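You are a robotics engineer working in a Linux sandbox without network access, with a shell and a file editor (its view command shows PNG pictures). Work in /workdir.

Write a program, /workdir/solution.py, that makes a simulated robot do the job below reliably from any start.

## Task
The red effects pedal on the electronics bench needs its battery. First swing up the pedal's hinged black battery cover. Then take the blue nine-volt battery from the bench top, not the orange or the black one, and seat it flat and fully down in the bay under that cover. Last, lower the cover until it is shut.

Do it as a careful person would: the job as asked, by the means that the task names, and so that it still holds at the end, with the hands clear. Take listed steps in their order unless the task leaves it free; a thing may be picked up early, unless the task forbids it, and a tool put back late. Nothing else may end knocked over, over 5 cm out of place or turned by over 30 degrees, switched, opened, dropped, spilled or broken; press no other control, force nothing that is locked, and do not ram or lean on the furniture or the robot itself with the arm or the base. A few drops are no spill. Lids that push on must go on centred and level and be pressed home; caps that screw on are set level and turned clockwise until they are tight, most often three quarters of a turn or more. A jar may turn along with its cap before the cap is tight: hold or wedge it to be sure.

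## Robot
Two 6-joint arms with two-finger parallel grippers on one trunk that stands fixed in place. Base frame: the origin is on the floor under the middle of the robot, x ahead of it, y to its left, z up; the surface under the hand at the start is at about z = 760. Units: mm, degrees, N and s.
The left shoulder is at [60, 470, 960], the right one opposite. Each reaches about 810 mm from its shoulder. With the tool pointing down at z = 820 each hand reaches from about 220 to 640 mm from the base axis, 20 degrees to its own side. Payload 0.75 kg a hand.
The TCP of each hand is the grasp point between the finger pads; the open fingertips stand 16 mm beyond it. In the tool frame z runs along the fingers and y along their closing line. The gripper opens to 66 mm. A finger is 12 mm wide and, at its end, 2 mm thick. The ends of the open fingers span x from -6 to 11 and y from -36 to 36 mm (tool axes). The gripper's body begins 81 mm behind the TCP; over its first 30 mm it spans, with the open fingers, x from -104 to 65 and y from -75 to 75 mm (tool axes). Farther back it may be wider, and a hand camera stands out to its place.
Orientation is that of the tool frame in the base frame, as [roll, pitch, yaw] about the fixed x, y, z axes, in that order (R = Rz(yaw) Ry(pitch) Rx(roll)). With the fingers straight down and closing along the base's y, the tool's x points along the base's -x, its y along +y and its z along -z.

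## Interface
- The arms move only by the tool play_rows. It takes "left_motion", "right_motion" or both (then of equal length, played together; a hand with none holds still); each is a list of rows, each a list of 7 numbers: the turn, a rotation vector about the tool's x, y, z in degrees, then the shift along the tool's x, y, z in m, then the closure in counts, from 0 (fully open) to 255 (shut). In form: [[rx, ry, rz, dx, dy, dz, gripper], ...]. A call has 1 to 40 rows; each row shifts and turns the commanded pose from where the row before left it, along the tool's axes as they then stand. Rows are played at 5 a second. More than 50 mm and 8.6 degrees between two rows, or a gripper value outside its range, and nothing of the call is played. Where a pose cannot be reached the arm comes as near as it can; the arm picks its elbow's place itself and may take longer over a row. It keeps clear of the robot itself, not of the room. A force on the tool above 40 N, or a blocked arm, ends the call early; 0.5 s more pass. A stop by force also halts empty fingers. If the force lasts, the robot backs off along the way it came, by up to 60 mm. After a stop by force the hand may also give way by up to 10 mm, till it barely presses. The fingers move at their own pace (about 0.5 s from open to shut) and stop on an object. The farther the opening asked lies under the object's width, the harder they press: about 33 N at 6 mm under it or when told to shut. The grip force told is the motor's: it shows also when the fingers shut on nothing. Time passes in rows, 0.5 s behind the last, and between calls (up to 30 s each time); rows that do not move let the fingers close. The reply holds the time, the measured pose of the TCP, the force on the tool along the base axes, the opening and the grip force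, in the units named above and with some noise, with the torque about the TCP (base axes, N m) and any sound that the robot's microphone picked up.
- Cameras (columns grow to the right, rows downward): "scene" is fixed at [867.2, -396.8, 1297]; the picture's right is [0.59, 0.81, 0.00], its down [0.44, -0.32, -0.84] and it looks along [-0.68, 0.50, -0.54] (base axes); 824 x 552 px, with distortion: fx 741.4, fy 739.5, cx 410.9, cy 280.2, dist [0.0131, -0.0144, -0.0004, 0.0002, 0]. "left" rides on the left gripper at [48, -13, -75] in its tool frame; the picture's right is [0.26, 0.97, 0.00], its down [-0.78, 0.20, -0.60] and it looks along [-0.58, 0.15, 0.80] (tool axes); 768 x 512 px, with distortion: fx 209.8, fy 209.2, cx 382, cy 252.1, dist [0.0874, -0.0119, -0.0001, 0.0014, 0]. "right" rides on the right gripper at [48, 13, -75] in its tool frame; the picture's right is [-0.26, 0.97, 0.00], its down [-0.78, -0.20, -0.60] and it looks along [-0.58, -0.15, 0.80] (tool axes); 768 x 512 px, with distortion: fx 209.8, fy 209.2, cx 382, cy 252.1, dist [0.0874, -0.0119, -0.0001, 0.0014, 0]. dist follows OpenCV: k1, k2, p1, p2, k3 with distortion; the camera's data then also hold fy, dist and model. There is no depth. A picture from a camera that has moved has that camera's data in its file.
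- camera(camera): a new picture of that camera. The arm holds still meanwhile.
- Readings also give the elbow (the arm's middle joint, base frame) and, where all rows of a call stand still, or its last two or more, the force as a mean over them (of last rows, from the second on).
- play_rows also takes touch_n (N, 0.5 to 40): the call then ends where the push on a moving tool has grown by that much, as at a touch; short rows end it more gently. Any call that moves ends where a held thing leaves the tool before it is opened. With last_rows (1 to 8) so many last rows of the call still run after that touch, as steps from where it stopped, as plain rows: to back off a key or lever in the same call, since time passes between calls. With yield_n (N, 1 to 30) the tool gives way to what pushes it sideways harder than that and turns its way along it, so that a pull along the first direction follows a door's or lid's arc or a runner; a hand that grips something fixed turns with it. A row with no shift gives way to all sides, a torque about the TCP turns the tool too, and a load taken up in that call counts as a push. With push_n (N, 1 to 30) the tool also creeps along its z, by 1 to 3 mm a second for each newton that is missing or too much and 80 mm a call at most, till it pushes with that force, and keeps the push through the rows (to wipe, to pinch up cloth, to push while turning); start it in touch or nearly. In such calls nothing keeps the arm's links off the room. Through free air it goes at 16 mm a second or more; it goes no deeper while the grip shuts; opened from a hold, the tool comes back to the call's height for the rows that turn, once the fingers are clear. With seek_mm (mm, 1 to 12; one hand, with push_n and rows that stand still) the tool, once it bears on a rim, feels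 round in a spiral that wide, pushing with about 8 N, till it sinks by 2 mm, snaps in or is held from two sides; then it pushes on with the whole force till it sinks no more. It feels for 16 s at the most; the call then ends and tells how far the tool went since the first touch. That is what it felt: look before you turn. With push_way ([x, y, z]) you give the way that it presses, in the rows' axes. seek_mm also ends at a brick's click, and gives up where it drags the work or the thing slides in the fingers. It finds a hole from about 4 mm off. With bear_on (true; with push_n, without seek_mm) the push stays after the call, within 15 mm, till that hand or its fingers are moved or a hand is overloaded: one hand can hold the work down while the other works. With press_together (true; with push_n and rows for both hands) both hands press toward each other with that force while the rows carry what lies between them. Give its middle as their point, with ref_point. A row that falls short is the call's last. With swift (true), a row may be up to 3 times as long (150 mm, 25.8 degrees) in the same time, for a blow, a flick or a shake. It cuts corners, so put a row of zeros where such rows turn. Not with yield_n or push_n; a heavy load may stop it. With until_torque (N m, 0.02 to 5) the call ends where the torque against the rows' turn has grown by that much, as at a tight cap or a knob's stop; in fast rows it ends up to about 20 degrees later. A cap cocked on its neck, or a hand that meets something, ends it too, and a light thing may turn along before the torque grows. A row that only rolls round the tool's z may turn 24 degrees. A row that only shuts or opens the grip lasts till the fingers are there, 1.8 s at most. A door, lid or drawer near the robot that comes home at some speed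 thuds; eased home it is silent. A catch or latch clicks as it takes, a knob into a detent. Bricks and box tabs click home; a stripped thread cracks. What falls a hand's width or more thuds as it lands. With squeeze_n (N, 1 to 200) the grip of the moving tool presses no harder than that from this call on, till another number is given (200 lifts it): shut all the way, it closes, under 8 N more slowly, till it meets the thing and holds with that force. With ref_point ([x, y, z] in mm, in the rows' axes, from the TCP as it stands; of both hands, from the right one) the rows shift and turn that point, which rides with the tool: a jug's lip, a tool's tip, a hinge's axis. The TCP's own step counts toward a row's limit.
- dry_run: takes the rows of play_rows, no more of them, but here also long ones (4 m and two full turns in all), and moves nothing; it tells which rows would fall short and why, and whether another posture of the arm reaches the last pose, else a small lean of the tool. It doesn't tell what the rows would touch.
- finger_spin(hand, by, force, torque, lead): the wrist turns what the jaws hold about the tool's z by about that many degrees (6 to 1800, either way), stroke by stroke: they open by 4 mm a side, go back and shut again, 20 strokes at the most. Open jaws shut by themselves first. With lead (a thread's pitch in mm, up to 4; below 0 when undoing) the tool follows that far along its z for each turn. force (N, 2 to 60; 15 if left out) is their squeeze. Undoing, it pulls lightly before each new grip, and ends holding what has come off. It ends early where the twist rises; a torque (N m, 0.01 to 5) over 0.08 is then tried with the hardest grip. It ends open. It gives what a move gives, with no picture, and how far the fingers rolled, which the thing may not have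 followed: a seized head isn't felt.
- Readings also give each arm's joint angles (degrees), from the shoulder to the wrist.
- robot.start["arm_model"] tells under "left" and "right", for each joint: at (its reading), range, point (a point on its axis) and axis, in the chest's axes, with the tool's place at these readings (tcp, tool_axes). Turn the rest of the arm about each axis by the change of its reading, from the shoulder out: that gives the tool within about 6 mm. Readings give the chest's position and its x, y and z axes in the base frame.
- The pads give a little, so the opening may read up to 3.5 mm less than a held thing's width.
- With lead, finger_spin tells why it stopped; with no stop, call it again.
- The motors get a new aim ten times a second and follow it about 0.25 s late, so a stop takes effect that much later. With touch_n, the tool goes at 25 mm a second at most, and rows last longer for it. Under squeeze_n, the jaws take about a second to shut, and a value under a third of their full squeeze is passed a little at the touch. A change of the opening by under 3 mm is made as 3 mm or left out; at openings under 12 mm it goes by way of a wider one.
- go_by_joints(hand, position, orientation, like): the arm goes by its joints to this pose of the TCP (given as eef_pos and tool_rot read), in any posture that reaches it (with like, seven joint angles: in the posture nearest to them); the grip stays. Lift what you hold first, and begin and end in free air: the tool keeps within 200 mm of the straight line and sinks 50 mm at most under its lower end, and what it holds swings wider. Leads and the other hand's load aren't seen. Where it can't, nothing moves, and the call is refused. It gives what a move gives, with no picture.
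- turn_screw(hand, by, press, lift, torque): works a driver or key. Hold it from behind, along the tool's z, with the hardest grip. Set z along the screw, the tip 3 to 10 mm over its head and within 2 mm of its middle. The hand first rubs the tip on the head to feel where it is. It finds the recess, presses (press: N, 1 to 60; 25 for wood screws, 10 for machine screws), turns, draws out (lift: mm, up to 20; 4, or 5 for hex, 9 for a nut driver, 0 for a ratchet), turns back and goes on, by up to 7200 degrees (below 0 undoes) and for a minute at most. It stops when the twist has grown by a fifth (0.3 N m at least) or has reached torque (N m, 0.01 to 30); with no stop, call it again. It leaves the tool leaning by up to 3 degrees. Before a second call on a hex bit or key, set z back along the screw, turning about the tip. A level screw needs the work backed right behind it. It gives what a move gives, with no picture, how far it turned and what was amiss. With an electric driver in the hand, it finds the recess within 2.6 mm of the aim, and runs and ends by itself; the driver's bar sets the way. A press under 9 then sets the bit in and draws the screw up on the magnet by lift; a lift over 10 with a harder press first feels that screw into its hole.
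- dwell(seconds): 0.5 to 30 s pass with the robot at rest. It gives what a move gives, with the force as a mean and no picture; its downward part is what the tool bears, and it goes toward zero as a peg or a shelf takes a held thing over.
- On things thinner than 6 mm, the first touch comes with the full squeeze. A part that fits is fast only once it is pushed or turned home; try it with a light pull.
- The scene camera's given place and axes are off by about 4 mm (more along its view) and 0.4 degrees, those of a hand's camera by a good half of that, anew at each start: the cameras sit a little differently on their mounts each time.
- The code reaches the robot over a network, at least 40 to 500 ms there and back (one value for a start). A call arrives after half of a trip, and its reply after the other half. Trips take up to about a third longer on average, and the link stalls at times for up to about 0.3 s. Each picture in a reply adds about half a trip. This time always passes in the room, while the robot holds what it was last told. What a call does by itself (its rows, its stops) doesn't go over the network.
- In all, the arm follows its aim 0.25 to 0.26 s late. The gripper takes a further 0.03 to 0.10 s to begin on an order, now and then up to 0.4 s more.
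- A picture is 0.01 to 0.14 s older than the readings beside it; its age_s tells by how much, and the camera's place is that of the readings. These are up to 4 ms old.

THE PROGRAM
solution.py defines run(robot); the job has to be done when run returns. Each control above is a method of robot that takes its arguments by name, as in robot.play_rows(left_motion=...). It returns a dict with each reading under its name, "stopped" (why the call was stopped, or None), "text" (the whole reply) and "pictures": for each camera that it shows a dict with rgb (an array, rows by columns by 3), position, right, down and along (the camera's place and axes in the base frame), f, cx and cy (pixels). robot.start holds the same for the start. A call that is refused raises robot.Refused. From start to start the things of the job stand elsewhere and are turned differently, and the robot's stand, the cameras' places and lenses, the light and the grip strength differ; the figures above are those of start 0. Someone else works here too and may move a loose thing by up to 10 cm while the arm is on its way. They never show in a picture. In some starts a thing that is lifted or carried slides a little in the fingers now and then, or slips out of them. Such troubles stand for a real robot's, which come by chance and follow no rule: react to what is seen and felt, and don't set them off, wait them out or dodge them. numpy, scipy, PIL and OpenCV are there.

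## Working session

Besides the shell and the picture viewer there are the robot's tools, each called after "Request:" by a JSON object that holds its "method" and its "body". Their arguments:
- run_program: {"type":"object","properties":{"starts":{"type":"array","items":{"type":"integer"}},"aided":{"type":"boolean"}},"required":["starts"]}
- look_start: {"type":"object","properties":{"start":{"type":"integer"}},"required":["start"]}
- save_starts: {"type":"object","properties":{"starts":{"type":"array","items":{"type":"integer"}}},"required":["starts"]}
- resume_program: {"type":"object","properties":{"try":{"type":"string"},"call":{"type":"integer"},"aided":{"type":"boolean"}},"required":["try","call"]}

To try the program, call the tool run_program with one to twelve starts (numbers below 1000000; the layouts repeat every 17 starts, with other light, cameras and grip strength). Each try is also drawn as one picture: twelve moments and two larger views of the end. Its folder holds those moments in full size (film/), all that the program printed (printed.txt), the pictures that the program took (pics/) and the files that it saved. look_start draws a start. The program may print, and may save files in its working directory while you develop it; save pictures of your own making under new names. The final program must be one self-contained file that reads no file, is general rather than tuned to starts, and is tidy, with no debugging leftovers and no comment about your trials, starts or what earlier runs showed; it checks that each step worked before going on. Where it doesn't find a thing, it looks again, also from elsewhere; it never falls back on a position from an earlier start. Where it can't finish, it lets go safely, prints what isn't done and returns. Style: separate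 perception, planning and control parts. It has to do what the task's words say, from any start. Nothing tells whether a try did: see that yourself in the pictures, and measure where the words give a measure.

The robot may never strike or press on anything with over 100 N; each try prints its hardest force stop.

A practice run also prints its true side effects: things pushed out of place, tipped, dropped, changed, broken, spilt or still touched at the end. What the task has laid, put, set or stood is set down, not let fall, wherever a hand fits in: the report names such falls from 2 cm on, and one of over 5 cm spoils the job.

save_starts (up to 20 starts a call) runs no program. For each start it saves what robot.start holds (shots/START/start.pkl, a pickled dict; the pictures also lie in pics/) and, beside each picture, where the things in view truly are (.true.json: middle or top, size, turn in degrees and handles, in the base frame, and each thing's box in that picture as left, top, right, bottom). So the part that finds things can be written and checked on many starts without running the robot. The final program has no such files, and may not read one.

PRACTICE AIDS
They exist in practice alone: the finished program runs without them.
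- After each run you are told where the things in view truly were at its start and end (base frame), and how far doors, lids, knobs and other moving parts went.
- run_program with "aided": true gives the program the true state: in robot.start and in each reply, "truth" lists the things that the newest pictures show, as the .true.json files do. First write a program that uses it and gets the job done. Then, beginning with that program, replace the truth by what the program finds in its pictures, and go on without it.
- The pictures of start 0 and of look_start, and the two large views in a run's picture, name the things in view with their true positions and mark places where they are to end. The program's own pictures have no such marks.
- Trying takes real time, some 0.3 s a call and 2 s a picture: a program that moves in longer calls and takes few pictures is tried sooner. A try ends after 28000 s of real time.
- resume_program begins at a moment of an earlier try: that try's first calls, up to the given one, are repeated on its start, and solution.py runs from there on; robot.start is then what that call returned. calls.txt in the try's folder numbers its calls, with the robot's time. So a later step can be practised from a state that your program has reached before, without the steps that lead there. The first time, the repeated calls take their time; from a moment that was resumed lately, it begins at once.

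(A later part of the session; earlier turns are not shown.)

```bash
cd /workdir/dev; ls; cat build.sh; wc -l p*.py; cat p3_scene.py
```

```text
an1.py
an10.py
an2.py
an3.py
an4.py
an5.py
an6.py
an7.py
an8.py
an9.py
arm1.py
base0.py
build.sh
cal1.py
cal2.py
cal3.py
cam0.py
dbg.py
e1.py
e2.py
e3.py
e4.py
e5.py
e6.py
e7.py
e8.py
e9.py
ed.py
geo0.py
kin0.py
lib.py
meas.pkl
mont.py
old
p0_head.py
p1_model.py
p2_see.py
p3_scene.py
p4_kin.py
p5a_room.py
p5b_plan.py
p6_arm.py
p7_job.py
rep.py
sim1.py
st.py
sum.sh
t.py
t1.py
t10.py
t11.py
t12.py
t13.py
t14.py
t15.py
t2.py
t3.py
t4.py
t5.py
t6.py
t7.py
t8.py
t9.py
ta.py
tb.py
tc.py
td.py
tr.sh
x0.py
x1.py
x2.py
x3.py
x3p.py
x3q.py
#!/bin/sh
cd /workdir/dev
python3 - "$@" <<'P'
import sys
parts=['p0_head','p1_model','p2_see','p3_scene','p4_kin','p5a_room','p5b_plan','p6_arm','p7_job']
s='\n\n\n'.join(open(p+'.py').read().strip('\n') for p in parts)+'\n'
open('lib.py','w').write(s)
for x in sys.argv[1:]: s+=open(x+'.py').read()
open('../solution.py','w').write(s)
compile(s,'solution.py','exec'); print(len(s.split('\n')),'lines')
P
  101 p0_head.py
   64 p1_model.py
  268 p2_see.py
  264 p3_scene.py
  111 p4_kin.py
   41 p5a_room.py
  285 p5b_plan.py
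  205 p6_arm.py
  334 p7_job.py
 1673 total
PEDAL, COVER, BATTERY = range(3)

# How far things may be from where they are believed: the pedal in x, y and
# turn, the battery in three shifts and three turns.
STANDING = np.array([3, 3, 1.5])
SEEN_FROM_AFAR = np.array([8, 8, 1.5])
LYING = np.array([6, 6, 0.2, 0.2, 0.2, 6])
LOOSE = np.array([4, 4, 4, 8, 8, 8])
GRIPPED = np.array([3, 1.5, 3, 1.5, 6, 2])


@dataclass
class Scene:
    """Where things are believed to be; a held battery is given in the tool's frame."""

    pedal: Pose
    cover: float = 0.0
    battery: Pose = None
    held: bool = False

    def blocks(self):
        return [PEDAL_BLOCKS, COVER_BLOCKS] + [BATTERY_BLOCKS] * (self.battery is not None)

    def poses(self):
        return [self.pedal, self.pedal @ cover_pose(self.cover)] + [self.battery] * (self.battery is not None)

    def is_over_pedal(self, place):
        return (np.abs(self.pedal.inverse()(place)[:2]) < (80, 45)).all()

    def is_loaded(self):
        """Whether the battery lies somewhere in the pedal."""
        return self.battery is not None and not self.held and self.is_over_pedal(self.battery.p)

    def moved_to(self, pedal):
        """With the pedal, and what lies in it, elsewhere."""
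        battery = pedal @ self.pedal.inverse() @ self.battery if self.is_loaded() else self.battery
        return replace(self, pedal=pedal, battery=battery)

    def nudged(self, steps):
        """Moved by the pedal's three steps, the cover's one and the battery's six."""
        moved = self.moved_to(self.pedal.nudged(np.array([steps[0], steps[1], 0, 0, 0, steps[2]])))
        return replace(moved, cover=self.cover + steps[3], battery=moved.battery and moved.battery.nudged(steps[4:]))


@dataclass
class View:
    """A picture, and its camera's pose as it depends on six unknown errors."""

    picture: Picture
    camera_at: callable
    spread: np.ndarray

    def seen_from(self, scene, errors):
        """The poses of the scene's bodies in the camera's frame."""
        poses = [self.camera_at(errors).inverse() @ pose for pose in scene.poses()]
        if scene.held:
            poses[BATTERY] = self.picture.mount.inverse() @ scene.battery
        return poses

    def on_plane(self, pixels, height):
        """The places at a height over the bench that some pixels show."""
        camera = self.camera_at(np.zeros(6))
        rays = self.picture.rays(pixels) @ camera.R.T
        return camera.p + rays * (BENCH_Z + height - camera.p[2]) / np.minimum(rays[:, 2:], -1e-3)


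def scene_view(picture):
    return View(picture, picture.pose.nudged, np.array([1.0, 1.0, 3.0, 0.05, 0.05, 0.05]))


def tint(rgb, colour):
    """How red or how blue some colours are, whatever their brightness; above zero counts."""
    red, green, blue = np.moveaxis(rgb, -1, 0) / (rgb.sum(-1) + 30)
    return np.minimum(red - green - 0.11, blue - green + 0.03) if colour == "red" else blue - red - 0.02


@dataclass
class Patch:
    """The border of a patch of one colour, and for each body the blocks that make it up."""

    border: np.ndarray
    blocks: list

    def footprint(self, view, height):
        """The middle and the area of the patch, if it lies at a height over the bench."""
        places = view.on_plane(self.border, height)
        return (places.min(0) + places.max(0)) / 2, cv2.contourArea(places[:, :2].astype(np.float32))


def colour_patches(view, colour):
    """The patches of the pedal's or the battery's colour, the largest first."""
    mask = cv2.morphologyEx((tint(view.picture.rgb, colour) > 0).astype(np.uint8), cv2.MORPH_OPEN, np.ones((2, 2)))
    mask = cv2.morphologyEx(mask, cv2.MORPH_CLOSE, np.ones((5, 5)))
    borders, _ = cv2.findContours(mask, cv2.RETR_EXTERNAL, cv2.CHAIN_APPROX_NONE)
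    blocks = [PEDAL_BLOCKS, COVER_BLOCKS, []] if colour == "red" else [[], [], BATTERY_BLOCKS]
    return [Patch(border[:, 0].astype(float), blocks)
            for border in sorted(borders, key=cv2.contourArea, reverse=True) if cv2.contourArea(border) > 40]


def bench_patches(view, colour, height, least, most):
    """The patches that may be things on the bench, of least to most mm², with their places."""
    found = [(patch, *patch.footprint(view, height)) for patch in colour_patches(view, colour)]
    return [(patch, place) for patch, place, area in found
            if least < area < most and 220 < place[0] < 720 and abs(place[1]) < 350]


@dataclass
class Match:
    """A fitted scene; surprise tells how far the camera and the pedal are from what was expected."""

    view: View
    scene: Scene
    errors: np.ndarray
    fit: Fit
    surprise: float

    def merit(self, *bodies):
        return self.fit.count(*bodies) * self.fit.share(*bodies)

    def shows_pedal(self):
        return self.fit.share(PEDAL, COVER) > 0.48 and self.fit.count(PEDAL, COVER) > 50

    def shows_cover(self):
        return self.shows_pedal() and self.fit.share(COVER) > 0.55 and self.fit.count(COVER) > 20

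    def shows_battery(self):
        if self.fit.share(BATTERY) < 0.62 or self.fit.count(BATTERY) <= 15:
            return False
        picture, battery = self.view.picture, self.view.seen_from(self.scene, self.errors)[BATTERY]
        corners = battery(box_points(-BATTERY_SIZE / 2, BATTERY_SIZE / 2, 99))
        return picture.inside(picture.project(corners)).all() and self.blueness() > 0.01

    def is_sure_of_battery(self):
        return self.shows_battery() and self.fit.share(BATTERY) > 0.85

    def battery_colours(self, points):
        """The colours at points of the battery; NaN where they are hidden."""
        picture, poses = self.view.picture, self.view.seen_from(self.scene, self.errors)
        points = poses[BATTERY](points)
        pixels = picture.project(points)
        colours = picture.sample(pixels)
        in_sight = first_hits(self.scene.blocks(), poses, unit(points))[1] == "blue"
        colours[~in_sight | picture.screened(points) | ~picture.inside(pixels)] = np.nan
        return colours

    def blueness(self):
        tints = tint(self.battery_colours(box_points(-0.4 * BATTERY_SIZE, 0.4 * BATTERY_SIZE, 4)), "blue")
        return np.nanpercentile(tints, 75) if np.isfinite(tints).sum() > 20 else -1.0

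    def terminals_ahead(self):
        """Above zero if the terminals are at the battery's +x end, below if at the other.

        The label's large letters cross its middle at the terminals' end; at the
        other end the middle is plain, between two lines of small letters.
        """
        along, across = np.meshgrid(np.linspace(-19, 19, 20), np.linspace(-9, 9, 13))
        top = np.c_[along.ravel(), across.ravel(), np.full(along.size, BATTERY_SIZE[2] / 2)]
        light = self.battery_colours(top)[:, 0].reshape(along.shape)
        middle = light[5:8].mean(0) - (light[1:4].mean(0) + light[9:12].mean(0)) / 2
        ends = [middle[-7:], middle[:9]]
        if any(np.isnan(end).all() for end in ends):
            return 0.0
        return (np.nanmean(ends[0]) - np.nanmean(ends[1])) / np.nanmean(light)

    def battery(self):
        """The battery's pose, turned so that its x points to the terminals if its label shows them."""
        reverse = not self.scene.held and self.scene.battery.tilt < 30 and self.terminals_ahead() < -0.3
        return self.scene.battery @ Pose.flat(0, 0, 0, 180 * reverse)


def match(view, scene, patch=None, pedal=STANDING, cover=2.0, battery=None):
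    """Fit the scene to a view; pedal, cover and battery tell how sure each is beforehand.

    With a patch, the fit begins where the bodies of its colour cover it.
    """
    def poses_at(values):
        return view.seen_from(scene.nudged(values[6:]), values[:6])

    def outline_at(poses):
        return visible_outline(view.picture, scene.blocks(), poses)

    def patch_outline_at(poses):
        outline = visible_outline(view.picture, [a or b for a, b in zip(patch.blocks, scene.blocks())], poses)
        return outline.select(np.array([bool(blocks) for blocks in patch.blocks])[outline.body])

    if battery is None:
        battery = GRIPPED if scene.held else LOOSE if scene.is_loaded() else LYING
    spread = np.r_[view.spread, pedal, cover, battery]
    first = np.zeros(len(spread)) if patch is None else fit_patch(view.picture, patch_outline_at, poses_at,
                                                                  spread, patch.border)
    fit = fit_outline(view.picture, outline_at, poses_at, spread, first)
    return Match(view, scene.nudged(fit.values[6:]), fit.values[:6], fit, np.linalg.norm((fit.values / spread)[:9]))


def best_match(matches, bodies, enough=0.85):
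    """The best of some matches for some bodies; none is made after one that fits well enough."""
    best = None
    for found in matches:
        best = max(best or found, found, key=lambda each: each.merit(*bodies))
        if min(best.fit.share(body) for body in bodies) > enough:
            break
    return best


def find_pedal(view, scene):
    """Search the whole view for the pedal; None if it is not there."""
    def guesses():
        for patch, place in bench_patches(view, "red", 35, 2500, 80000)[:2]:
            for yaw in scene.pedal.yaw + np.array([0, 35, -35, 70, -70]):
                yield match(view, scene.moved_to(Pose.flat(*place[:2], BENCH_Z, yaw)), patch, pedal=12 * STANDING)

    found = best_match(guesses(), (PEDAL, COVER))
    return found if found and found.shows_pedal() and found.fit.share(PEDAL, COVER) > 0.65 else None


def locate(view, scene, pedal, cover):
    """Fit the scene to a view: as it is believed, with the cover at other angles, or with the pedal moved."""
    def guesses():
        yield match(view, scene, None, pedal, cover)
        for patch in colour_patches(view, "red")[:1]:
            yield match(view, scene, patch, pedal, cover)
            for angle in (10, 45, 85):
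                yield match(view, replace(scene, cover=angle), patch, pedal, 20.0)

    found = best_match(guesses(), (PEDAL, COVER))
    unlikely = found.surprise > 4.5
    if unlikely or found.fit.share(PEDAL, COVER) < 0.8:
        moved = find_pedal(view, found.scene if found.shows_cover() else scene)
        if moved and moved.merit(PEDAL, COVER) > (0.97 if unlikely else 1.2) * found.merit(PEDAL, COVER):
            return moved
    return found


def find_battery(view, scene):
    """Search the whole view for the blue battery: in the fingers, on the bench or in the pedal."""
    def covering(patch, guess, doubt, blocks):
        return match(view, replace(scene, battery=guess), replace(patch, blocks=[[], [], blocks]), battery=doubt)

    def placings(roll, blocks):
        """Matches of a battery with some roll to each blue patch."""
        yaws = np.array([0, 45, -45, 90]) + (scene.battery.yaw if scene.battery else -90)
        for height in (0, BAY_FLOOR[2] + 3):
            doubt = LOOSE * (4, 4, 1.5, 2, 2, 3) if height or roll % 90 else LYING * (4, 4, 1, 1, 1, 4)
            for patch, place in bench_patches(view, "blue", height + 12, 150, 6000)[:4]:
                if scene.is_over_pedal(place) == bool(height):
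                    yield from (covering(patch, lying(place, yaw, roll).shifted(height * UP), doubt, blocks)
                                for yaw in yaws)

    def guesses():
        yield from believed
        # In dim light only the top face looks blue.
        for blocks in (BATTERY_BLOCKS, LABEL_BLOCKS):
            if scene.held:
                yield from (covering(patch, scene.battery, 2 * GRIPPED, blocks)
                            for patch in colour_patches(view, "blue")[:2])
            else:
                yield from placings(0, blocks)
        for roll in () if scene.held else (90, 45, -45):
            yield from (found for found in placings(roll, BATTERY_BLOCKS) if found.fit.share(BATTERY) > 0.8)

    believed = [match(view, scene)] if scene.battery else []
    if believed and believed[0].is_sure_of_battery():
        return believed[0]
    return best_match((found for found in guesses() if found.shows_battery()), (BATTERY,), 0.95)
```

```bash
cd /workdir/dev; cat p0_head.py p1_model.py p2_see.py
```

```text
"""Put the blue nine-volt battery into the red effects pedal.

One hand comes from the side, holds the pedal down with one finger, lifts the
cover's tab out of its catch with the other and swings the cover up. The battery is taken by its two ends, turned so that its
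terminals face the contacts, and set into the bay. Then the cover is lowered
and pressed home. The arms' readings are some millimetres and degrees off, so
every contact is aimed with a picture from the hand that makes it.

Units are mm, degrees and N. The pedal's frame has its origin on the bench
under the pedal's middle, x from the cover towards the knobs, and z up.
"""

import copy
import itertools
from contextlib import suppress
from dataclasses import dataclass, replace
from functools import lru_cache

import cv2
import numpy as np
from scipy.spatial import cKDTree
from scipy.spatial.transform import Rotation


# ---------------------------------------------------------------------------
# Geometry
# ---------------------------------------------------------------------------

UP = np.array([0.0, 0.0, 1.0])


def unit(v):
    v = np.asarray(v, float)
    return v / np.linalg.norm(v, axis=-1, keepdims=True)


def turn(vector):
    """Rotation matrix of a rotation vector in degrees."""
    return cv2.Rodrigues(np.radians(np.asarray(vector, float)))[0]


def turn_of(matrix):
    """Rotation vector in degrees of a rotation matrix."""
    return Rotation.from_matrix(matrix).as_rotvec(degrees=True)


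def wrap(angle):
    return (angle + 180.0) % 360.0 - 180.0


def box_points(low, high, spacing):
    """Points on the faces of a box."""
    axes = [np.linspace(a, b, int(np.ceil((b - a) / spacing)) + 1) for a, b in zip(low, high)]
    points = np.stack(np.meshgrid(*axes), -1).reshape(-1, 3)
    return points[((points == low) | (points == high)).any(1)]


class Pose:
    """A rigid placement: position p and rotation matrix R."""

    def __init__(self, p=(0, 0, 0), R=np.eye(3)):
        self.p = np.array(p, float)
        self.R = np.array(R, float)

    @staticmethod
    def flat(x, y, z, yaw, roll=0.0):
        """A pose whose x axis is level."""
        return Pose((x, y, z), turn((0, 0, yaw)) @ turn((roll, 0, 0)))

    def __matmul__(self, other):
        return Pose(self.p + self.R @ other.p, self.R @ other.R)

    def __call__(self, points):
        return np.asarray(points, float) @ self.R.T + self.p

    def inverse(self):
        return Pose(-self.R.T @ self.p, self.R.T)

    def shifted(self, shift):
        return Pose(self.p + shift, self.R)

    def nudged(self, step):
        """Shifted by step[:3] and turned about its own origin by step[3:]."""
        return Pose(self.p + step[:3], turn(step[3:6]) @ self.R)

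    def step_to(self, other):
        return np.r_[other.p - self.p, turn_of(other.R @ self.R.T)]

    @property
    def yaw(self):
        return np.degrees(np.arctan2(self.R[1, 0], self.R[0, 0]))

    @property
    def roll(self):
        return np.degrees(np.arctan2(self.R[2, 1], self.R[2, 2]))

    @property
    def tilt(self):
        return np.degrees(np.arccos(np.clip(self.R[2, 2], -1, 1)))


@dataclass
class Block:
    """A box with rounded edges, in the frame of the thing it belongs to."""

    low: tuple
    high: tuple
    radius: float
    colour: str


BENCH_Z = 760.0
PEDAL_TOP = 44.0
HINGE = np.array([-12.0, 0.0, 43.0])
BAY_FLOOR = np.array([-43.0, 0.0, 18.0])
BAY_SIZE = np.array([32.0, 54.0, 10.0])
BATTERY_SIZE = np.array([45.0, 26.0, 17.0])

PEDAL_BLOCKS = [
    Block((-75.3, -42.5, 0), (75, 42.5, 18), 6.0, "red"),
    Block((-9, -42.5, 18), (75, 42.5, 44), 2.0, "red"),
    Block((-73, 38.5, 18), (-12, 42.5, 38.5), 1.5, "red"),
    Block((-73, -42.5, 18), (-12, -38.5, 38.5), 1.5, "red"),
    Block((-63, -31, 18), (-59.2, 31, 27.7), 0.4, "black"),
    Block((-27.2, -31, 18), (-23.4, 31, 27.7), 0.4, "black"),
    Block((-63, 27.2, 18), (-23.4, 31, 27.7), 0.4, "black"),
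    Block((-63, -31, 18), (-23.4, -27.2, 27.7), 0.4, "black"),
    Block((7, -7, 44), (21, 7, 56), 0.0, "control"),
    Block((37, -31, 44), (55, -13, 62), 0.0, "control"),
    Block((37, 13, 44), (55, 31, 62), 0.0, "control"),
]
COVER_BLOCKS = [
    Block((-68, -42.5, -2.5), (0, 42.5, 0.3), 0.6, "red"),
    Block((-78, -14.8, -3.3), (-67, 14.8, 0.7), 1.0, "black"),
]
BATTERY_BLOCKS = [Block(-BATTERY_SIZE / 2, BATTERY_SIZE / 2, 1.5, "blue")]
LABEL_BLOCKS = [Block(BATTERY_SIZE / 2 * (-1, -1, 0.8), BATTERY_SIZE / 2, 0.5, "blue")]


def cover_pose(angle):
    """The cover's frame, which lies on the hinge, in the pedal's frame."""
    return Pose(HINGE, turn((0, angle, 0)))


def lying(place, yaw, roll=0.0):
    """The pose of a battery that touches the bench, turned about its long axis by roll."""
    height = np.abs(turn((roll, 0, 0))[2]) @ BATTERY_SIZE / 2
    return Pose.flat(place[0], place[1], BENCH_Z + height, yaw, roll)


# The edges that bound a finger as the hand's camera sees it, in the tool's
# frame, with y counted from the finger's pad.
FINGER_EDGE = np.array([[17.5, 13.9, -20], [9.6, 0.05, 16.4], [0, -0.45, 15.3], [-18.7, 4.4, -40]])

# A finger's cross-section at three places along the tool's z (z, from x, to x,
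# thickness), and the rest of the hand: rail, wrist and the parts on either side.
FINGER_SECTIONS = np.array([[-80, -22, 28, 25], [-40, -19, 22, 21], [16, 0, 10, 2]], float)
HAND_BOXES = [((-22, -75, -115), (28, 75, -81)), ((-30, -35, -230), (30, 35, -115)),
              ((31, -28, -100), (65, 28, -70)), ((-104, -24, -140), (-40, 24, -85))]


def finger_edges(opening):
    return [(FINGER_EDGE + (0, opening / 2, 0)) * (1, sign, 1) for sign in (-1, 1)]


# ---------------------------------------------------------------------------
# Perception
# ---------------------------------------------------------------------------

class Picture:
    """A picture with its lens; pose is the camera's place as it was told."""

    def __init__(self, data):
        axes = np.column_stack([data["right"], data["down"], data["along"]])
        self.pose = Pose(data["position"], Rotation.from_matrix(axes).as_matrix())
        self.focal = np.array([data["f"], data.get("fy", data["f"])], float)
        self.centre = np.array([data["cx"], data["cy"]], float)
        self.dist = np.array(data.get("dist", np.zeros(5)), float)
        self.rgb = cv2.GaussianBlur(np.asarray(data["rgb"], np.float32), (0, 0), 0.7)
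        self.size = np.array(self.rgb.shape[1::-1])
        self.screens, self.mount, self.opening = [], None, 0.0

    def add_fingers(self, mount, opening):
        """Note where the fingers of the camera's own hand block its view."""
        self.mount, self.opening = mount, opening
        for corners in map(mount.inverse(), finger_edges(opening)):
            sides = unit(np.cross(corners[:-1], corners[1:]))
            self.screens.append(sides * np.sign(sides @ corners.mean(0))[:, None])

    def screened(self, points):
        hidden = np.zeros(len(points), bool)
        for sides in self.screens:
            hidden |= (unit(points) @ sides.T > -0.015).all(1)
        if self.opening > 22:
            hidden &= np.abs(self.mount(points)[:, 1]) > self.opening / 2 + 2
        return hidden

    def project(self, points):
        """Pixels of points in the camera's frame; far outside if not in view."""
        depth = points[..., 2]
        x, y = np.moveaxis(points[..., :2] / np.maximum(depth, 1e-3)[..., None], -1, 0)
        r2 = x * x + y * y
        behind = (depth < 5) | (r2 > 4.5)
        r2 = np.minimum(r2, 4.5)
        k1, k2, p1, p2, k3 = self.dist
        gain = 1 + r2 * (k1 + r2 * (k2 + r2 * k3))
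        bent = np.stack([x * gain + 2 * p1 * x * y + p2 * (r2 + 2 * x * x),
                         y * gain + p1 * (r2 + 2 * y * y) + 2 * p2 * x * y], -1)
        return np.where(behind[..., None], -1e3, bent * self.focal + self.centre)

    def rays(self, pixels):
        """Directions of pixels in the camera's frame."""
        lens = np.array([[self.focal[0], 0, self.centre[0]], [0, self.focal[1], self.centre[1]], [0, 0, 1]])
        flat = cv2.undistortPointsIter(np.asarray(pixels, float).reshape(-1, 1, 2), lens, self.dist,
                                       None, None, (cv2.TERM_CRITERIA_COUNT, 30, 0)).reshape(-1, 2)
        return unit(np.c_[flat, np.ones(len(flat))])

    def inside(self, pixels, margin=3):
        return ((pixels > margin) & (pixels < self.size - 1 - margin)).all(-1)

    def sample(self, pixels):
        grid = pixels.reshape(-1, pixels.shape[-2], 2).astype(np.float32)
        colours = cv2.remap(self.rgb, grid[..., 0], grid[..., 1], cv2.INTER_LINEAR,
                            borderMode=cv2.BORDER_REPLICATE)
        return colours.reshape(pixels.shape[:-1] + (3,))


# For the colour in front and the colour behind an outline: the mix of red,
# green and blue that falls on crossing that outline outwards.
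CONTRAST = {
    ("red", "bench"): (0.5, -1.0, 0.5),
    ("red", "black"): (0.8, -0.6, 0.0),
    ("black", "red"): (-0.8, 0.6, 0.0),
    ("black", "bench"): (-0.6, -0.1, 0.3),
    ("blue", "bench"): (-0.5, 0.0, 0.5),
    ("blue", "red"): (-0.5, 0.0, 0.5),
    ("blue", "black"): (-0.5, 0.0, 0.5),
    ("red", "blue"): (0.5, 0.0, -0.5),
    ("black", "blue"): (0.5, 0.0, -0.5),
}


@dataclass
class Outline:
    """Points on the outlines of some bodies, each in its body's frame and good to about grain."""

    body: np.ndarray
    point: np.ndarray
    tangent: np.ndarray
    normal: np.ndarray
    contrast: np.ndarray
    grain: float = 0.65

    def select(self, keep):
        return Outline(self.body[keep], self.point[keep], self.tangent[keep],
                       self.normal[keep], self.contrast[keep], self.grain)

    def placed(self, poses, offset=0.0):
        """The points in the camera's frame, given the bodies' poses in it."""
        points = self.point + offset
        for index, pose in enumerate(poses):
            mine = self.body == index
            points[mine] = pose(points[mine])
        return points

    def in_picture(self, picture, poses):
        """Pixels of the points, and outward normals there that are a pixel or a grain long."""
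        points = self.placed(poses)
        pixels = picture.project(points)
        along = picture.project(self.placed(poses, 0.2 * self.tangent)) - pixels
        out = picture.project(self.placed(poses, 0.2 * self.normal)) - pixels
        normals = along[:, ::-1] * (1, -1) / (np.linalg.norm(along, axis=1, keepdims=True) + 1e-9)
        length = np.maximum(1, self.grain * picture.focal[0] / np.linalg.norm(points, axis=1))
        return pixels, normals * (length * np.sign((normals * out).sum(1)))[:, None]


def block_outline(block, eye, spacing):
    """Points, tangents and normals along a block's outline as seen from eye."""
    low, high = np.add(block.low, block.radius), np.subtract(block.high, block.radius)
    found = []
    for axis in range(3):
        a, b = (axis + 1) % 3, (axis + 2) % 3
        for signs in itertools.product((-1, 1), repeat=2):
            corner = np.where(np.array(signs) > 0, high[[a, b]], low[[a, b]])
            towards = (eye[[a, b]] - corner) * signs
            if towards[0] * towards[1] >= 0:
                continue
            normal = np.zeros(3)
            normal[[a, b]] = unit(np.abs(towards[::-1])) * signs
            count = max(1, round((high[axis] - low[axis]) / spacing))
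            points = np.zeros((count, 3))
            points[:, [a, b]] = corner
            points[:, axis] = low[axis] + (np.arange(count) + 0.5) / count * (high[axis] - low[axis])
            found += [(p + block.radius * normal, np.eye(3)[axis], normal) for p in points]
    return found


def first_hits(bodies, poses, rays):
    """For rays from the camera: the distance to the first block hit, and its colour."""
    nearest = np.full(len(rays), np.inf)
    colour = np.full(len(rays), "bench", object)
    for blocks, pose in zip(bodies, poses):
        eye, ways = pose.inverse().p, rays @ pose.R + 1e-12
        for block in blocks:
            trim = 0.3 * block.radius
            ends = (np.array([np.add(block.low, trim), np.subtract(block.high, trim)])[:, None] - eye) / ways
            enter, leave = ends.min(0).max(1), ends.max(0).min(1)
            hit = (enter < leave) & (enter > 0) & (enter < nearest)
            nearest[hit], colour[hit] = enter[hit], block.colour
    return nearest, colour


def visible_outline(picture, bodies, poses, spacing=2.5):
    """The outlines of the bodies that should show as a change of colour."""
    rows = [(index, *sample, block.colour)
            for index, (blocks, pose) in enumerate(zip(bodies, poses)) for block in blocks
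            for sample in block_outline(block, pose.inverse().p, spacing)]
    body, point, tangent, normal, colour = map(np.array, zip(*rows))
    outline = Outline(body, point, tangent, normal, np.zeros((len(body), 3)))
    points = outline.placed(poses)
    distance = np.linalg.norm(points, axis=1)
    pixel = (distance / picture.focal[0])[:, None]
    margin = np.maximum(1.2 * pixel, 1.0)
    _, before = first_hits(bodies, poses, unit(outline.placed(poses, -1.5 * margin * normal)))
    reach, behind = first_hits(bodies, poses, unit(outline.placed(poses, margin * normal)))
    _, beyond = first_hits(bodies, poses, unit(outline.placed(poses, 2 * margin * normal)))
    clear, _ = first_hits(bodies, poses, unit(points))
    pixels = picture.project(points)
    keep = picture.inside(pixels) & (before == colour) & (behind == beyond) & (clear > distance - 2.5)
    keep &= (reach > distance - 6 * margin[:, 0]) & ~picture.screened(points)
    for index in np.flatnonzero(keep):
        outline.contrast[index] = CONTRAST.get((colour[index], behind[index]), 0)
    return outline.select(keep & outline.contrast.any(1))


def find_edges(picture, outline, poses, reach):
    """Search across the outline; returns edge pixels, normals and edge strengths."""
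    pixels, normals = outline.in_picture(picture, poses)
    steps = np.arange(-reach - 1.5, reach + 1.6, 0.5)
    lines = pixels[:, None] + steps[:, None] * normals[:, None]
    aside = normals[:, None, ::-1] * (1, -1)
    colours = sum(picture.sample(lines + k * aside) for k in (-1, 0, 1)) / 3
    profile = (colours * outline.contrast[:, None]).sum(-1)
    fall, steps = profile[:, :-4] - profile[:, 4:], steps[2:-2]
    peaks = (fall[:, 1:-1] >= fall[:, :-2]) & (fall[:, 1:-1] > fall[:, 2:])
    merit = np.sqrt(np.maximum(fall[:, 1:-1], 0)) * peaks * np.exp(-0.5 * (steps[1:-1] / reach) ** 2)
    best, rows = merit.argmax(1) + 1, np.arange(len(pixels))
    left, top, right = fall[rows, best - 1], fall[rows, best], fall[rows, best + 1]
    offset = steps[best] + 0.25 * np.clip((right - left) / np.maximum(2 * top - left - right, 1e-6), -1, 1)
    return pixels + offset[:, None] * normals, normals, np.where(merit.max(1) > 0, top, 0)


@dataclass
class Fit:
    """Fitted values, and for each outline point its body and whether it lies on an edge."""

    values: np.ndarray
    body: np.ndarray
    agrees: np.ndarray

    def count(self, *bodies):
        return int(self.agrees[np.isin(self.body, bodies)].sum())

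    def share(self, *bodies):
        return self.count(*bodies) / max(np.isin(self.body, bodies).sum(), 1)


def refine(picture, outline, poses_at, values, spread, edges, normals, trust, reach):
    """Values that bring the outline's points nearer to their edges, and how far off each then is.

    poses_at(values) gives the bodies' poses in the camera's frame. The values
    are expected within about spread of zero.
    """
    def misfit(at):
        return ((picture.project(outline.placed(poses_at(at))) - edges) * normals).sum(1)

    error = misfit(values)
    slopes = np.column_stack([(misfit(values + 0.02 * way) - error) / 0.02 for way in np.eye(len(values))])
    slopes[np.abs(slopes).max(1) > 100] = 0
    change = np.zeros(len(values))
    for width in np.geomspace(reach, max(0.6, reach / 5), 6):
        weight = trust / (1 + ((error + slopes @ change) / width) ** 2) ** 2 / 2.0
        information = slopes.T @ (weight[:, None] * slopes) + np.diag(spread ** -2)
        change = -np.linalg.solve(information, slopes.T @ (weight * error) + values / spread ** 2)
    return values + change, misfit(values + change)


def fit_patch(picture, outline_at, poses_at, spread, patch):
    """Find the values for which the outline reaches as far as a patch of pixels does, in every direction."""
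    angles = np.radians(np.arange(0, 360, 15))
    ways = np.c_[np.cos(angles), np.sin(angles)]
    extremes, values = patch[(patch @ ways.T).argmax(0)], np.zeros(len(spread))
    for reach in (400, 200, 100, 50, 25, 15):
        outline = outline_at(poses_at(values))
        if len(outline.body) < 8:
            break
        outline = outline.select((picture.project(outline.placed(poses_at(values))) @ ways.T).argmax(0))
        values, _ = refine(picture, outline, poses_at, values, spread, extremes, ways, 0.15, reach)
    return values


def fit_outline(picture, outline_at, poses_at, spread, values, reaches=(9, 6, 4, 3, 2, 2)):
    """Find the values, near those given, for which the outline lies on the picture's edges."""
    for reach in reaches:
        outline = outline_at(poses_at(values))
        if len(outline.body) < 8:
            return Fit(values, outline.body, np.zeros(len(outline.body), bool))
        edges, normals, strength = find_edges(picture, outline, poses_at(values), reach)
        normals /= (normals * normals).sum(1, keepdims=True) + 1e-9
        trust = np.clip((strength - 2.5) / 8, 0, 1)
        values, misfit = refine(picture, outline, poses_at, values, spread, edges, normals, trust, reach)
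    return Fit(values, outline.body, (np.abs(misfit) < 1.2) & (trust > 0.15))


def finger_outline(opening):
    rows = []
    for corners in finger_edges(opening):
        for start, end, count in zip(corners[:-1], corners[1:], (20, 6, 24)):
            tangent, away = unit(end - start), (start + end) / 2 - corners.mean(0)
            normal = unit(away - tangent * (away @ tangent))
            rows += [(0, start + share * (end - start), tangent, normal, (-0.6, -0.3, 0.0))
                     for share in np.linspace(0, 1, count + 2)[1:-1]]
    return Outline(*map(np.array, zip(*rows)), grain=0.0)


def find_mount(picture, told, opening):
    """The camera's true pose on the hand, from where it sees the fingers."""
    outline = finger_outline(opening)
    fit = fit_outline(picture, lambda poses: outline, lambda values: [told.nudged(values).inverse()],
                      np.repeat((3, 0.3), 3), np.zeros(6), reaches=(22, 14, 9, 6, 4, 3, 2))
    return told.nudged(fit.values) if fit.share(0) > 0.5 else told
```

```bash
cd /workdir/dev; cat p4_kin.py p5a_room.py p5b_plan.py
```

```text
# ---------------------------------------------------------------------------
# Planning
# ---------------------------------------------------------------------------

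SIDES = ("left", "right")
JOINTS = [0, 1, 3, 4, 5, 6]
STRADDLE = 66        # opening of the fingers astride the cover
UPRIGHT = 94.0       # cover angle for putting the battery in
BEHIND = 25.0        # degrees by which a finger starts behind the cover
HOVER = 26.0         # height of the last look before a grasp
CARRY = 24.0         # height at which the battery is carried
GATE = -120.0        # x, in the pedal's frame, from which the battery goes in
NEARLY_FLAT = 12.0   # roll up to which a battery is taken as it lies
LEANING = 28.0       # roll from which a battery lies down flat when it is let go
REGRASP_COST = 7.0


class Trouble(Exception):
    """A step cannot be done."""


class Moved(Trouble):
    """A thing has been seen at a new place, so a step has to be planned anew."""


class Linkage:
    """The kinematics of one arm."""

    def __init__(self, start, side):
        model = start["arm_model"][side]
        chest = Pose(start["chest position"])
        self.zero = np.array(model["at"], float)[JOINTS]
        self.low, self.high = np.array(model["range"], float)[JOINTS].T
        self.points = chest(np.array(model["point"])[JOINTS])
        self.axes = unit(np.array(model["axis"])[JOINTS])
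        self.tool = chest @ Pose(model["tcp"], Rotation.from_matrix(np.array(model["tool_axes"]).T).as_matrix())

    def corrected(self, errors):
        """The same arm, with each joint turned farther than it reads by its error."""
        other = copy.copy(self)
        other.zero = self.zero - errors
        return other

    def frames(self, joints):
        """The tool's pose, and a point and the direction of each joint's axis."""
        frame, points, axes = Pose(), [], []
        for point, axis, change in zip(self.points, self.axes, joints - self.zero):
            points.append(frame(point))
            axes.append(frame.R @ axis)
            spin = turn(axis * change)
            frame = frame @ Pose(point - spin @ point, spin)
        return frame @ self.tool, np.array(points), np.array(axes)

    def pose(self, joints):
        return self.frames(joints)[0]

    def jacobian(self, joints):
        """The tool's pose, and its shift and turn for a degree of each joint."""
        tool, points, axes = self.frames(joints)
        return tool, np.vstack([np.radians(np.cross(axes, tool.p - points)).T, axes.T])

    def solve(self, target, seed):
        """The joint angles near seed that reach the target, or None."""
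        joints = np.array(seed, float)
        weight = np.array([1, 1, 1, 3, 3, 3])
        for _ in range(30):
            tool, slopes = self.jacobian(joints)
            error, slopes = tool.step_to(target) * weight, slopes * weight[:, None]
            if np.abs(error).max() < 0.01:
                return joints
            change = np.linalg.solve(slopes.T @ slopes + 1e-3 * np.eye(6), slopes.T @ error)
            joints += change * min(1, 25 / np.abs(change).max())
        return None

    def posture(self, target):
        """The joint angles for a target with the elbow up and the wrist bent down."""
        wrist = target(self.tool.inverse()(self.points[4]))
        if np.linalg.norm(wrist - self.points[1]) > 600:
            return None
        ahead, home = wrist - self.points[0], self.points[4] - self.points[0]
        swing = np.degrees(np.arctan2(ahead[1], ahead[0]) - np.arctan2(home[1], home[0]))
        seed = np.array([self.zero[0] + swing * self.axes[0, 2], 45, 70, 0, 60, 0])
        seed[5] = turn_of(self.pose(seed).R.T @ target.R)[2] * np.sign(self.axes[5] @ self.tool.R[:, 2])
        joints = self.solve(target, seed)
        if joints is not None and wrap(joints[4]) < 0:
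            joints[3:] = joints[3] + 180, -joints[4], joints[5] + 180
        return None if joints is None else wrap(joints)

    def line(self, joints, target, step):
        """Joint angles along the straight way to the target, or None."""
        start = self.pose(joints)
        change = start.step_to(target)
        count = int(np.ceil(max(np.linalg.norm(change[:3]) / step, np.linalg.norm(change[3:]) / (0.3 * step), 1)))
        path = [joints]
        for index in range(1, count + 1):
            path.append(self.solve(start.nudged(change * index / count), path[-1]))
            if path[-1] is None or (path[-1] < self.low).any() or (path[-1] > self.high + 0.5).any():
                return None
        return path[1:]


def leaning(tilt, heading, roll=0.0):
    """A tool that points down, leans by tilt towards heading and has its camera underneath."""
    return turn((0, 0, heading)) @ turn((0, 180 - tilt, 0)) @ turn((0, 0, roll))


def placed(rotation, point, on_tool=(0, 0, 0)):
    """The tool's pose that brings a point of the tool to a place."""
    return Pose(np.asarray(point, float) - rotation @ np.asarray(on_tool, float), rotation)


@lru_cache
def hand_points(opening, up_to=16.0):
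    """Points on a hand, in the tool's frame, no farther along the fingers than up_to."""
    parts = [box_points(low, high, 15) for low, high in HAND_BOXES]
    for z in np.linspace(up_to, -80, 18):
        back, front, thick = (np.interp(z, FINGER_SECTIONS[:, 0], sizes) for sizes in FINGER_SECTIONS.T[1:])
        finger = box_points((back, opening / 2, z), (front, opening / 2 + thick, z), 9)
        parts += [finger, finger * (1, -1, 1)]
    return np.vstack(parts)


class Room:
    """What a hand has to keep clear of."""

    def __init__(self, scene, other_hand=None):
        self.scene = replace(scene, battery=None) if scene.held else scene
        self.other_hand = None if other_hand is None else cKDTree(other_hand)

    def clearance(self, points):
        """The distance to the bench, to the things of the job and to the other hand."""
        gaps = [points[:, 2].min() - BENCH_Z]
        for blocks, pose in zip(self.scene.blocks(), self.scene.poses()):
            local = pose.inverse()(points)
            for block in blocks:
                outside = np.maximum(np.maximum(block.low - local, local - block.high), 0)
                gaps.append(np.sqrt((outside * outside).sum(1).min()))
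        if self.other_hand is not None:
            gaps.append(self.other_hand.query(points, distance_upper_bound=60)[0].min() - 12)
        return min(gaps)

    def headroom(self, points):
        """The distance to where other things may stand: beside the pedal, and higher farther off."""
        x, y, z = self.scene.pedal.inverse()(points).T
        height = 40 + np.clip(1.5 * (np.maximum(np.abs(y) - 130, x - 70)), 0, 160)
        return np.maximum(z - height, -85 - x).min()


def comfort(joints):
    """How many degrees a posture has to spare before it gets awkward."""
    return min(2 * (69.3 - joints[1]), joints[2] - 30, 115 - abs(joints[3]),
               joints[4] - 12, 122 - joints[4], 170 - abs(joints[5]))
def strain(linkage, room, poses, opening, up_to=16.0):
    """How poorly some poses suit an arm; infinite if one is out of reach or in collision."""
    worst = 0.0
    for pose in poses:
        joints = linkage.posture(pose)
        if joints is None or comfort(joints) <= 0:
            return np.inf
        points = pose(hand_points(opening, up_to))
        clearance = room.clearance(points)
        if clearance <= 0.3:
            return np.inf
        worst = max(worst, 40 / (comfort(joints) + 1) + 20 / (clearance + 2) + 0.15 * max(0, -room.headroom(points)))
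    return worst


def cost_of(option):
    return option[0]


def cheapest(options, what):
    """The best of some (cost, choice) pairs."""
    cost, choice = min(options, key=cost_of, default=(np.inf, None))
    if not np.isfinite(cost):
        raise Trouble(f"there is no way to {what}")
    return choice


def route(linkage, room, joints, target, opening):
    """Joint angles from here to a target, by way of a raised arm where something is in between."""
    end = linkage.posture(target)
    if end is None:
        raise Trouble("a place is out of reach")

    def gap(posture):
        points = linkage.pose(posture)(hand_points(opening))
        return min(room.clearance(points), room.headroom(points) + 10)

    def between(*postures):
        return [step for a, b in zip(postures, postures[1:])
                for step in np.linspace(a, b, int(np.abs(b - a).max() / 4) + 2)[1:] if np.abs(b - a).max() > 0]

    options, first, last = [], gap(joints), gap(end)
    for shoulder, elbow in ((0, 0), (4, 2), (8, 8), (12, 8), (16, 16), (25, 22), (35, 35)):
        lift = np.array([0, -shoulder, elbow, 0, 0, 0])
        path = between(joints, joints + lift, end + lift, end) or [end]
        places = np.array([linkage.pose(posture).p for posture in [joints] + path])
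        wanted = np.minimum(first + 0.15 * np.linalg.norm(places - places[0], axis=1),
                            last + 0.15 * np.linalg.norm(places - places[-1], axis=1))[1:]
        lack = max(min(want - 3, 22) - gap(posture) for posture, want in zip(path, wanted))
        if lack <= 0:
            return path
        options.append((lack, path))
    return cheapest(options, "get there")


def outwards(side):
    return 1 if side == "left" else -1


def rest_pose(side):
    return Pose((300, 270 * outwards(side), 1000), leaning(0, -20 * outwards(side)))


def search_poses(side):
    """High places from which a hand's camera overlooks the bench."""
    return [Pose((340, across * outwards(side), 990), leaning(0, -heading * outwards(side)))
            for across, heading in ((70, 20), (220, 0))]


def plan_lookout(linkage, side, scene):
    """A pose in front of the pedal and well above it."""
    return cheapest(((strain(linkage, Room(scene), [pose], 66) + 0.02 * abs(across) + 0.1 * tilt + 0.05 * heading, pose)
                     for across, tilt, heading in itertools.product((0, 40, 80), (38, 48), (15, 30))
                     for pose in [scene.pedal @ Pose((-135, across * outwards(side), 125),
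                                                     leaning(tilt, -heading * outwards(side)))]), "look at the pedal")


@dataclass
class Stance:
    """How one hand leans as it comes at the cover from the side."""

    side: str
    tilt: float
    heading: float

    def at(self, scene, point, on_tool, roll=0.0):
        rotation = leaning(self.tilt, -self.heading * outwards(self.side), roll * outwards(self.side))
        return scene.pedal @ placed(rotation, point, on_tool)

    @property
    def lifter(self):
        """The point of the finger that goes under the tab."""
        return np.array([-4, -STRADDLE / 2 * outwards(self.side), 4])

    @property
    def presser(self):
        """The tip of the finger that holds the pedal down."""
        return np.array([10, (STRADDLE / 2 + 1) * outwards(self.side), 16])

    def astride(self, scene, angle, gap=0.0):
        """With one finger under the cover's tab and the other over the cover near its hinge."""
        roll = np.interp(angle, (0, 20, 50), (20.5, 18, 0)) + gap * np.interp(angle, (0, 20), (1.8, 0))
        depth = np.interp(angle, (50, 90), (3.3, 6)) + gap
        return self.at(scene, cover_pose(angle)((-72.5, 15 * outwards(self.side), -depth)), self.lifter, roll)

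    def behind_cover(self, scene, angle):
        """With shut fingers against the cover's outer face."""
        along, across = np.interp(angle, (10, 70), (62, 57)), np.interp(angle, (10, 70), (10, 28))
        return self.at(scene, cover_pose(angle)((-along, across * outwards(self.side), 0.3)), (10, 0, 16))


def plan_opening(linkages, scene):
    """The stance that levers the cover out of its catch and swings it up."""
    options = []
    for stance in itertools.starmap(Stance, itertools.product(linkages, (56, 60, 64), range(60, 81, 5))):
        linkage, entry = linkages[stance.side], stance.astride(scene, 0, 3)
        cost = strain(linkage, Room(replace(scene, cover=0.0)), [entry, entry @ Pose((0, 0, -20))], STRADDLE)
        if np.isfinite(cost):
            cost += 0.5 * max(strain(linkage, Room(replace(scene, cover=angle)), [stance.astride(scene, angle, 6)], STRADDLE)
                              for angle in (50, UPRIGHT))
        options.append((cost + 0.25 * abs(stance.tilt - 62) + 0.1 * abs(stance.heading - 75), stance))
    return cheapest(options, "open the cover")


def plan_shutting(linkages, scene):
    """The stance that reaches behind the cover and lowers it."""
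    options = []
    for side, tilt, heading in itertools.product(linkages, range(45, 66, 5), range(50, 81, 5)):
        stance = Stance(side, tilt, heading)
        shut = stance.behind_cover(scene, 0)
        cost = (strain(linkages[side], Room(scene), [stance.behind_cover(scene, scene.cover + BEHIND)], 0)
                + strain(linkages[side], Room(replace(scene, cover=0.0)), [shut], 0, -12.0))
        if np.isfinite(cost):
            options.append((cost + max(0, linkages[side].posture(shut)[1] - 60), stance))
    return cheapest(options, "shut the cover")


def in_bay(scene, skew=0.0):
    """The pose of a seated battery, with its terminals towards the contacts."""
    return scene.pedal @ Pose.flat(*(BAY_FLOOR + UP * BATTERY_SIZE[2] / 2), skew - 90)


def has_moved(before, after):
    """Whether a thing is so far from where it was that a plan for it has to be made anew."""
    return (np.linalg.norm(before.step_to(after).reshape(2, 3), axis=1) > (20, 15)).any()


def is_open(scene):
    return scene.cover > UPRIGHT - 6


def is_shut(scene):
    return scene.cover < 1.4


def is_seated(scene):
    if not scene.is_loaded():
        return False
    battery = scene.pedal.inverse() @ scene.battery
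    off = np.abs(battery.p - BAY_FLOOR - UP * BATTERY_SIZE[2] / 2)
    return (off < (5, 6, 3.5)).all() and battery.tilt < 7 and abs(np.cos(np.radians(battery.yaw))) < 0.3


@dataclass
class Grasp:
    """A hold on the battery; quarter counts turns from its terminals to the hand's heading."""

    side: str
    quarter: int
    tilt: float
    height: float

    @property
    def width(self):
        return BATTERY_SIZE[0 if self.quarter % 2 else 1]

    @property
    def opening(self):
        return self.width + 14

    def on(self, battery, above=0.0):
        hand = placed(leaning(self.tilt, 90 * self.quarter), UP * (self.height + above), (5, 0, 11))
        return Pose.flat(*battery.p, battery.yaw) @ hand

    def resembles(self, other):
        return (self.side, self.quarter) == (other.side, other.quarter) and abs(self.tilt - other.tilt) <= 10


def grip_on(tool, battery):
    """A battery's pose in the frame of a tool whose fingers have shut on it."""
    grip = tool.inverse() @ Pose.flat(*battery.p, battery.yaw, battery.roll)
    return grip.shifted((0, -grip.p[1], 0))


def on_bench(battery):
    return lying(battery.p, battery.yaw, battery.roll)


def before_pedal(scene, battery):
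    """A battery's pose, drawn back until it is in front of the pedal."""
    return battery.shifted(scene.pedal.R[:, 0] * min(0, GATE - scene.pedal.inverse()(battery.p)[0]))


def before_bay(scene, skew):
    return before_pedal(scene, in_bay(scene, skew).shifted(20 * UP))


def carrying_way(scene, side, grip, start, goal):
    """Tool poses that lift the battery, draw it clear of the pedal and bring it to a goal.

    grip is the battery's pose in the tool's frame. The hand turns by way of the
    heading that points away from its shoulder, which keeps the wrist in range.
    """
    lifted = on_bench(start).shifted(UP * (CARRY + (BAY_FLOOR[2] if scene.is_over_pedal(start.p) else 0)))
    drawn = before_pedal(scene, lifted)
    first, last = (wrap(Pose(R=pose.R @ grip.R.T @ leaning(0, 0).T).yaw + 50 * outwards(side))
                   for pose in (drawn, goal))
    change = np.r_[goal.p - drawn.p, last - first, wrap(goal.roll - drawn.roll)]
    swing = [Pose.flat(*(np.r_[drawn.p, drawn.yaw, drawn.roll] + share * change))
             for share in np.linspace(0, 1, int(np.abs(change[3:]).max() / 20) + 3)[1:-1]]
    return [pose @ grip.inverse() for pose in (lifted, drawn, *swing, goal)]


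class Transfer:
    """Plans how the battery gets into the bay; grasps like those that have failed are shunned."""

    def __init__(self, linkages, scene, failed):
        self.linkages, self.scene, self.failed = linkages, scene, failed
        self.room = Room(replace(scene, battery=None))
        self.seatings = []
        for side, tilt in itertools.product(linkages, range(25, 61, 5)):
            grasp = Grasp(side, 1, tilt, 6.5)
            cost, skew = min((strain(linkages[side], self.room,
                                     [grasp.on(in_bay(scene, skew), above) for above in (0, 20)], 45, -45.0)
                              + 2 * abs(skew) + 0.1 * tilt, skew) for skew in np.array([0, -1.5, -3]) * outwards(side))
            if np.isfinite(cost):
                self.seatings.append((cost, grasp, skew))

    def holding(self, grasp, poses):
        return strain(self.linkages[grasp.side], self.room, poses, grasp.width + 6, 10.0)

    def taking(self, grasp, battery):
        return (self.holding(grasp, [grasp.on(battery), grasp.on(battery, HOVER)])
                + 2 * sum(map(grasp.resembles, self.failed)) ** 2)

    def with_carrying(self, options, battery):
        """The best of some (cost, grasp, goals, onward), with what the way to the goals adds."""
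        best = np.inf, None
        for cost, grasp, goals, onward in sorted(options, key=cost_of):
            if cost < best[0]:
                grip = grip_on(grasp.on(battery), battery)
                way = [goals[-1] @ grip.inverse(), *carrying_way(self.scene, grasp.side, grip, battery, goals[0])]
                best = min(best, (cost + max(0, self.holding(grasp, way) - 3), (grasp, onward)), key=cost_of)
        return best

    def seating(self, battery):
        """The best way for a battery straight into the bay."""
        return self.with_carrying([(cost + self.taking(grasp, battery), grasp, [before_bay(self.scene, skew)], skew)
                                   for cost, grasp, skew in self.seatings if abs(battery.roll) <= NEARLY_FLAT], battery)

    def staging(self, battery):
        """The best way to a place on the bench from which the battery can go into the bay."""
        quarters, tilts, rolls = range(4), range(5, 46, 10), [0]
        if abs(battery.roll) > NEARLY_FLAT:
            quarters, tilts = (1, 3), range(5, 56, 10)
            rolls = [roll for roll in (LEANING - 180, -LEANING, 0, LEANING, 180 - LEANING)
                     if abs(roll - battery.roll) < 70]
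        grasps = [Grasp(*choice, 6.5 if self.scene.is_loaded() else 3.5)
                  for choice in itertools.product(self.linkages, quarters, tilts)]
        picks, options = [(self.taking(grasp, battery), grasp) for grasp in grasps], []
        for x, y, yaw in itertools.product((-135, -185), (-50, 0, 50), (-120, -90, -60)):
            flat = lying(self.scene.pedal((x, y, 0)), self.scene.pedal.yaw + yaw)
            rest = self.seating(flat)[0] + 0.01 * np.linalg.norm(battery.step_to(flat)) + REGRASP_COST
            for roll in rolls:
                place = lying(flat.p, flat.yaw, roll)
                options += [(cost + rest + bool(roll), grasp, [place.shifted(CARRY * UP), place], place)
                            for cost, grasp in picks]
        return self.with_carrying(options, battery)

    def next_move(self):
        """The next grasp, and either the skew in the bay or a pose on the bench to regrasp from."""
        options = [self.seating(self.scene.battery)]
        if options[0][0] > min(map(cost_of, self.seatings), default=np.inf) + REGRASP_COST:
            options.append(self.staging(self.scene.battery))
        return cheapest(options, "take the battery")
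```

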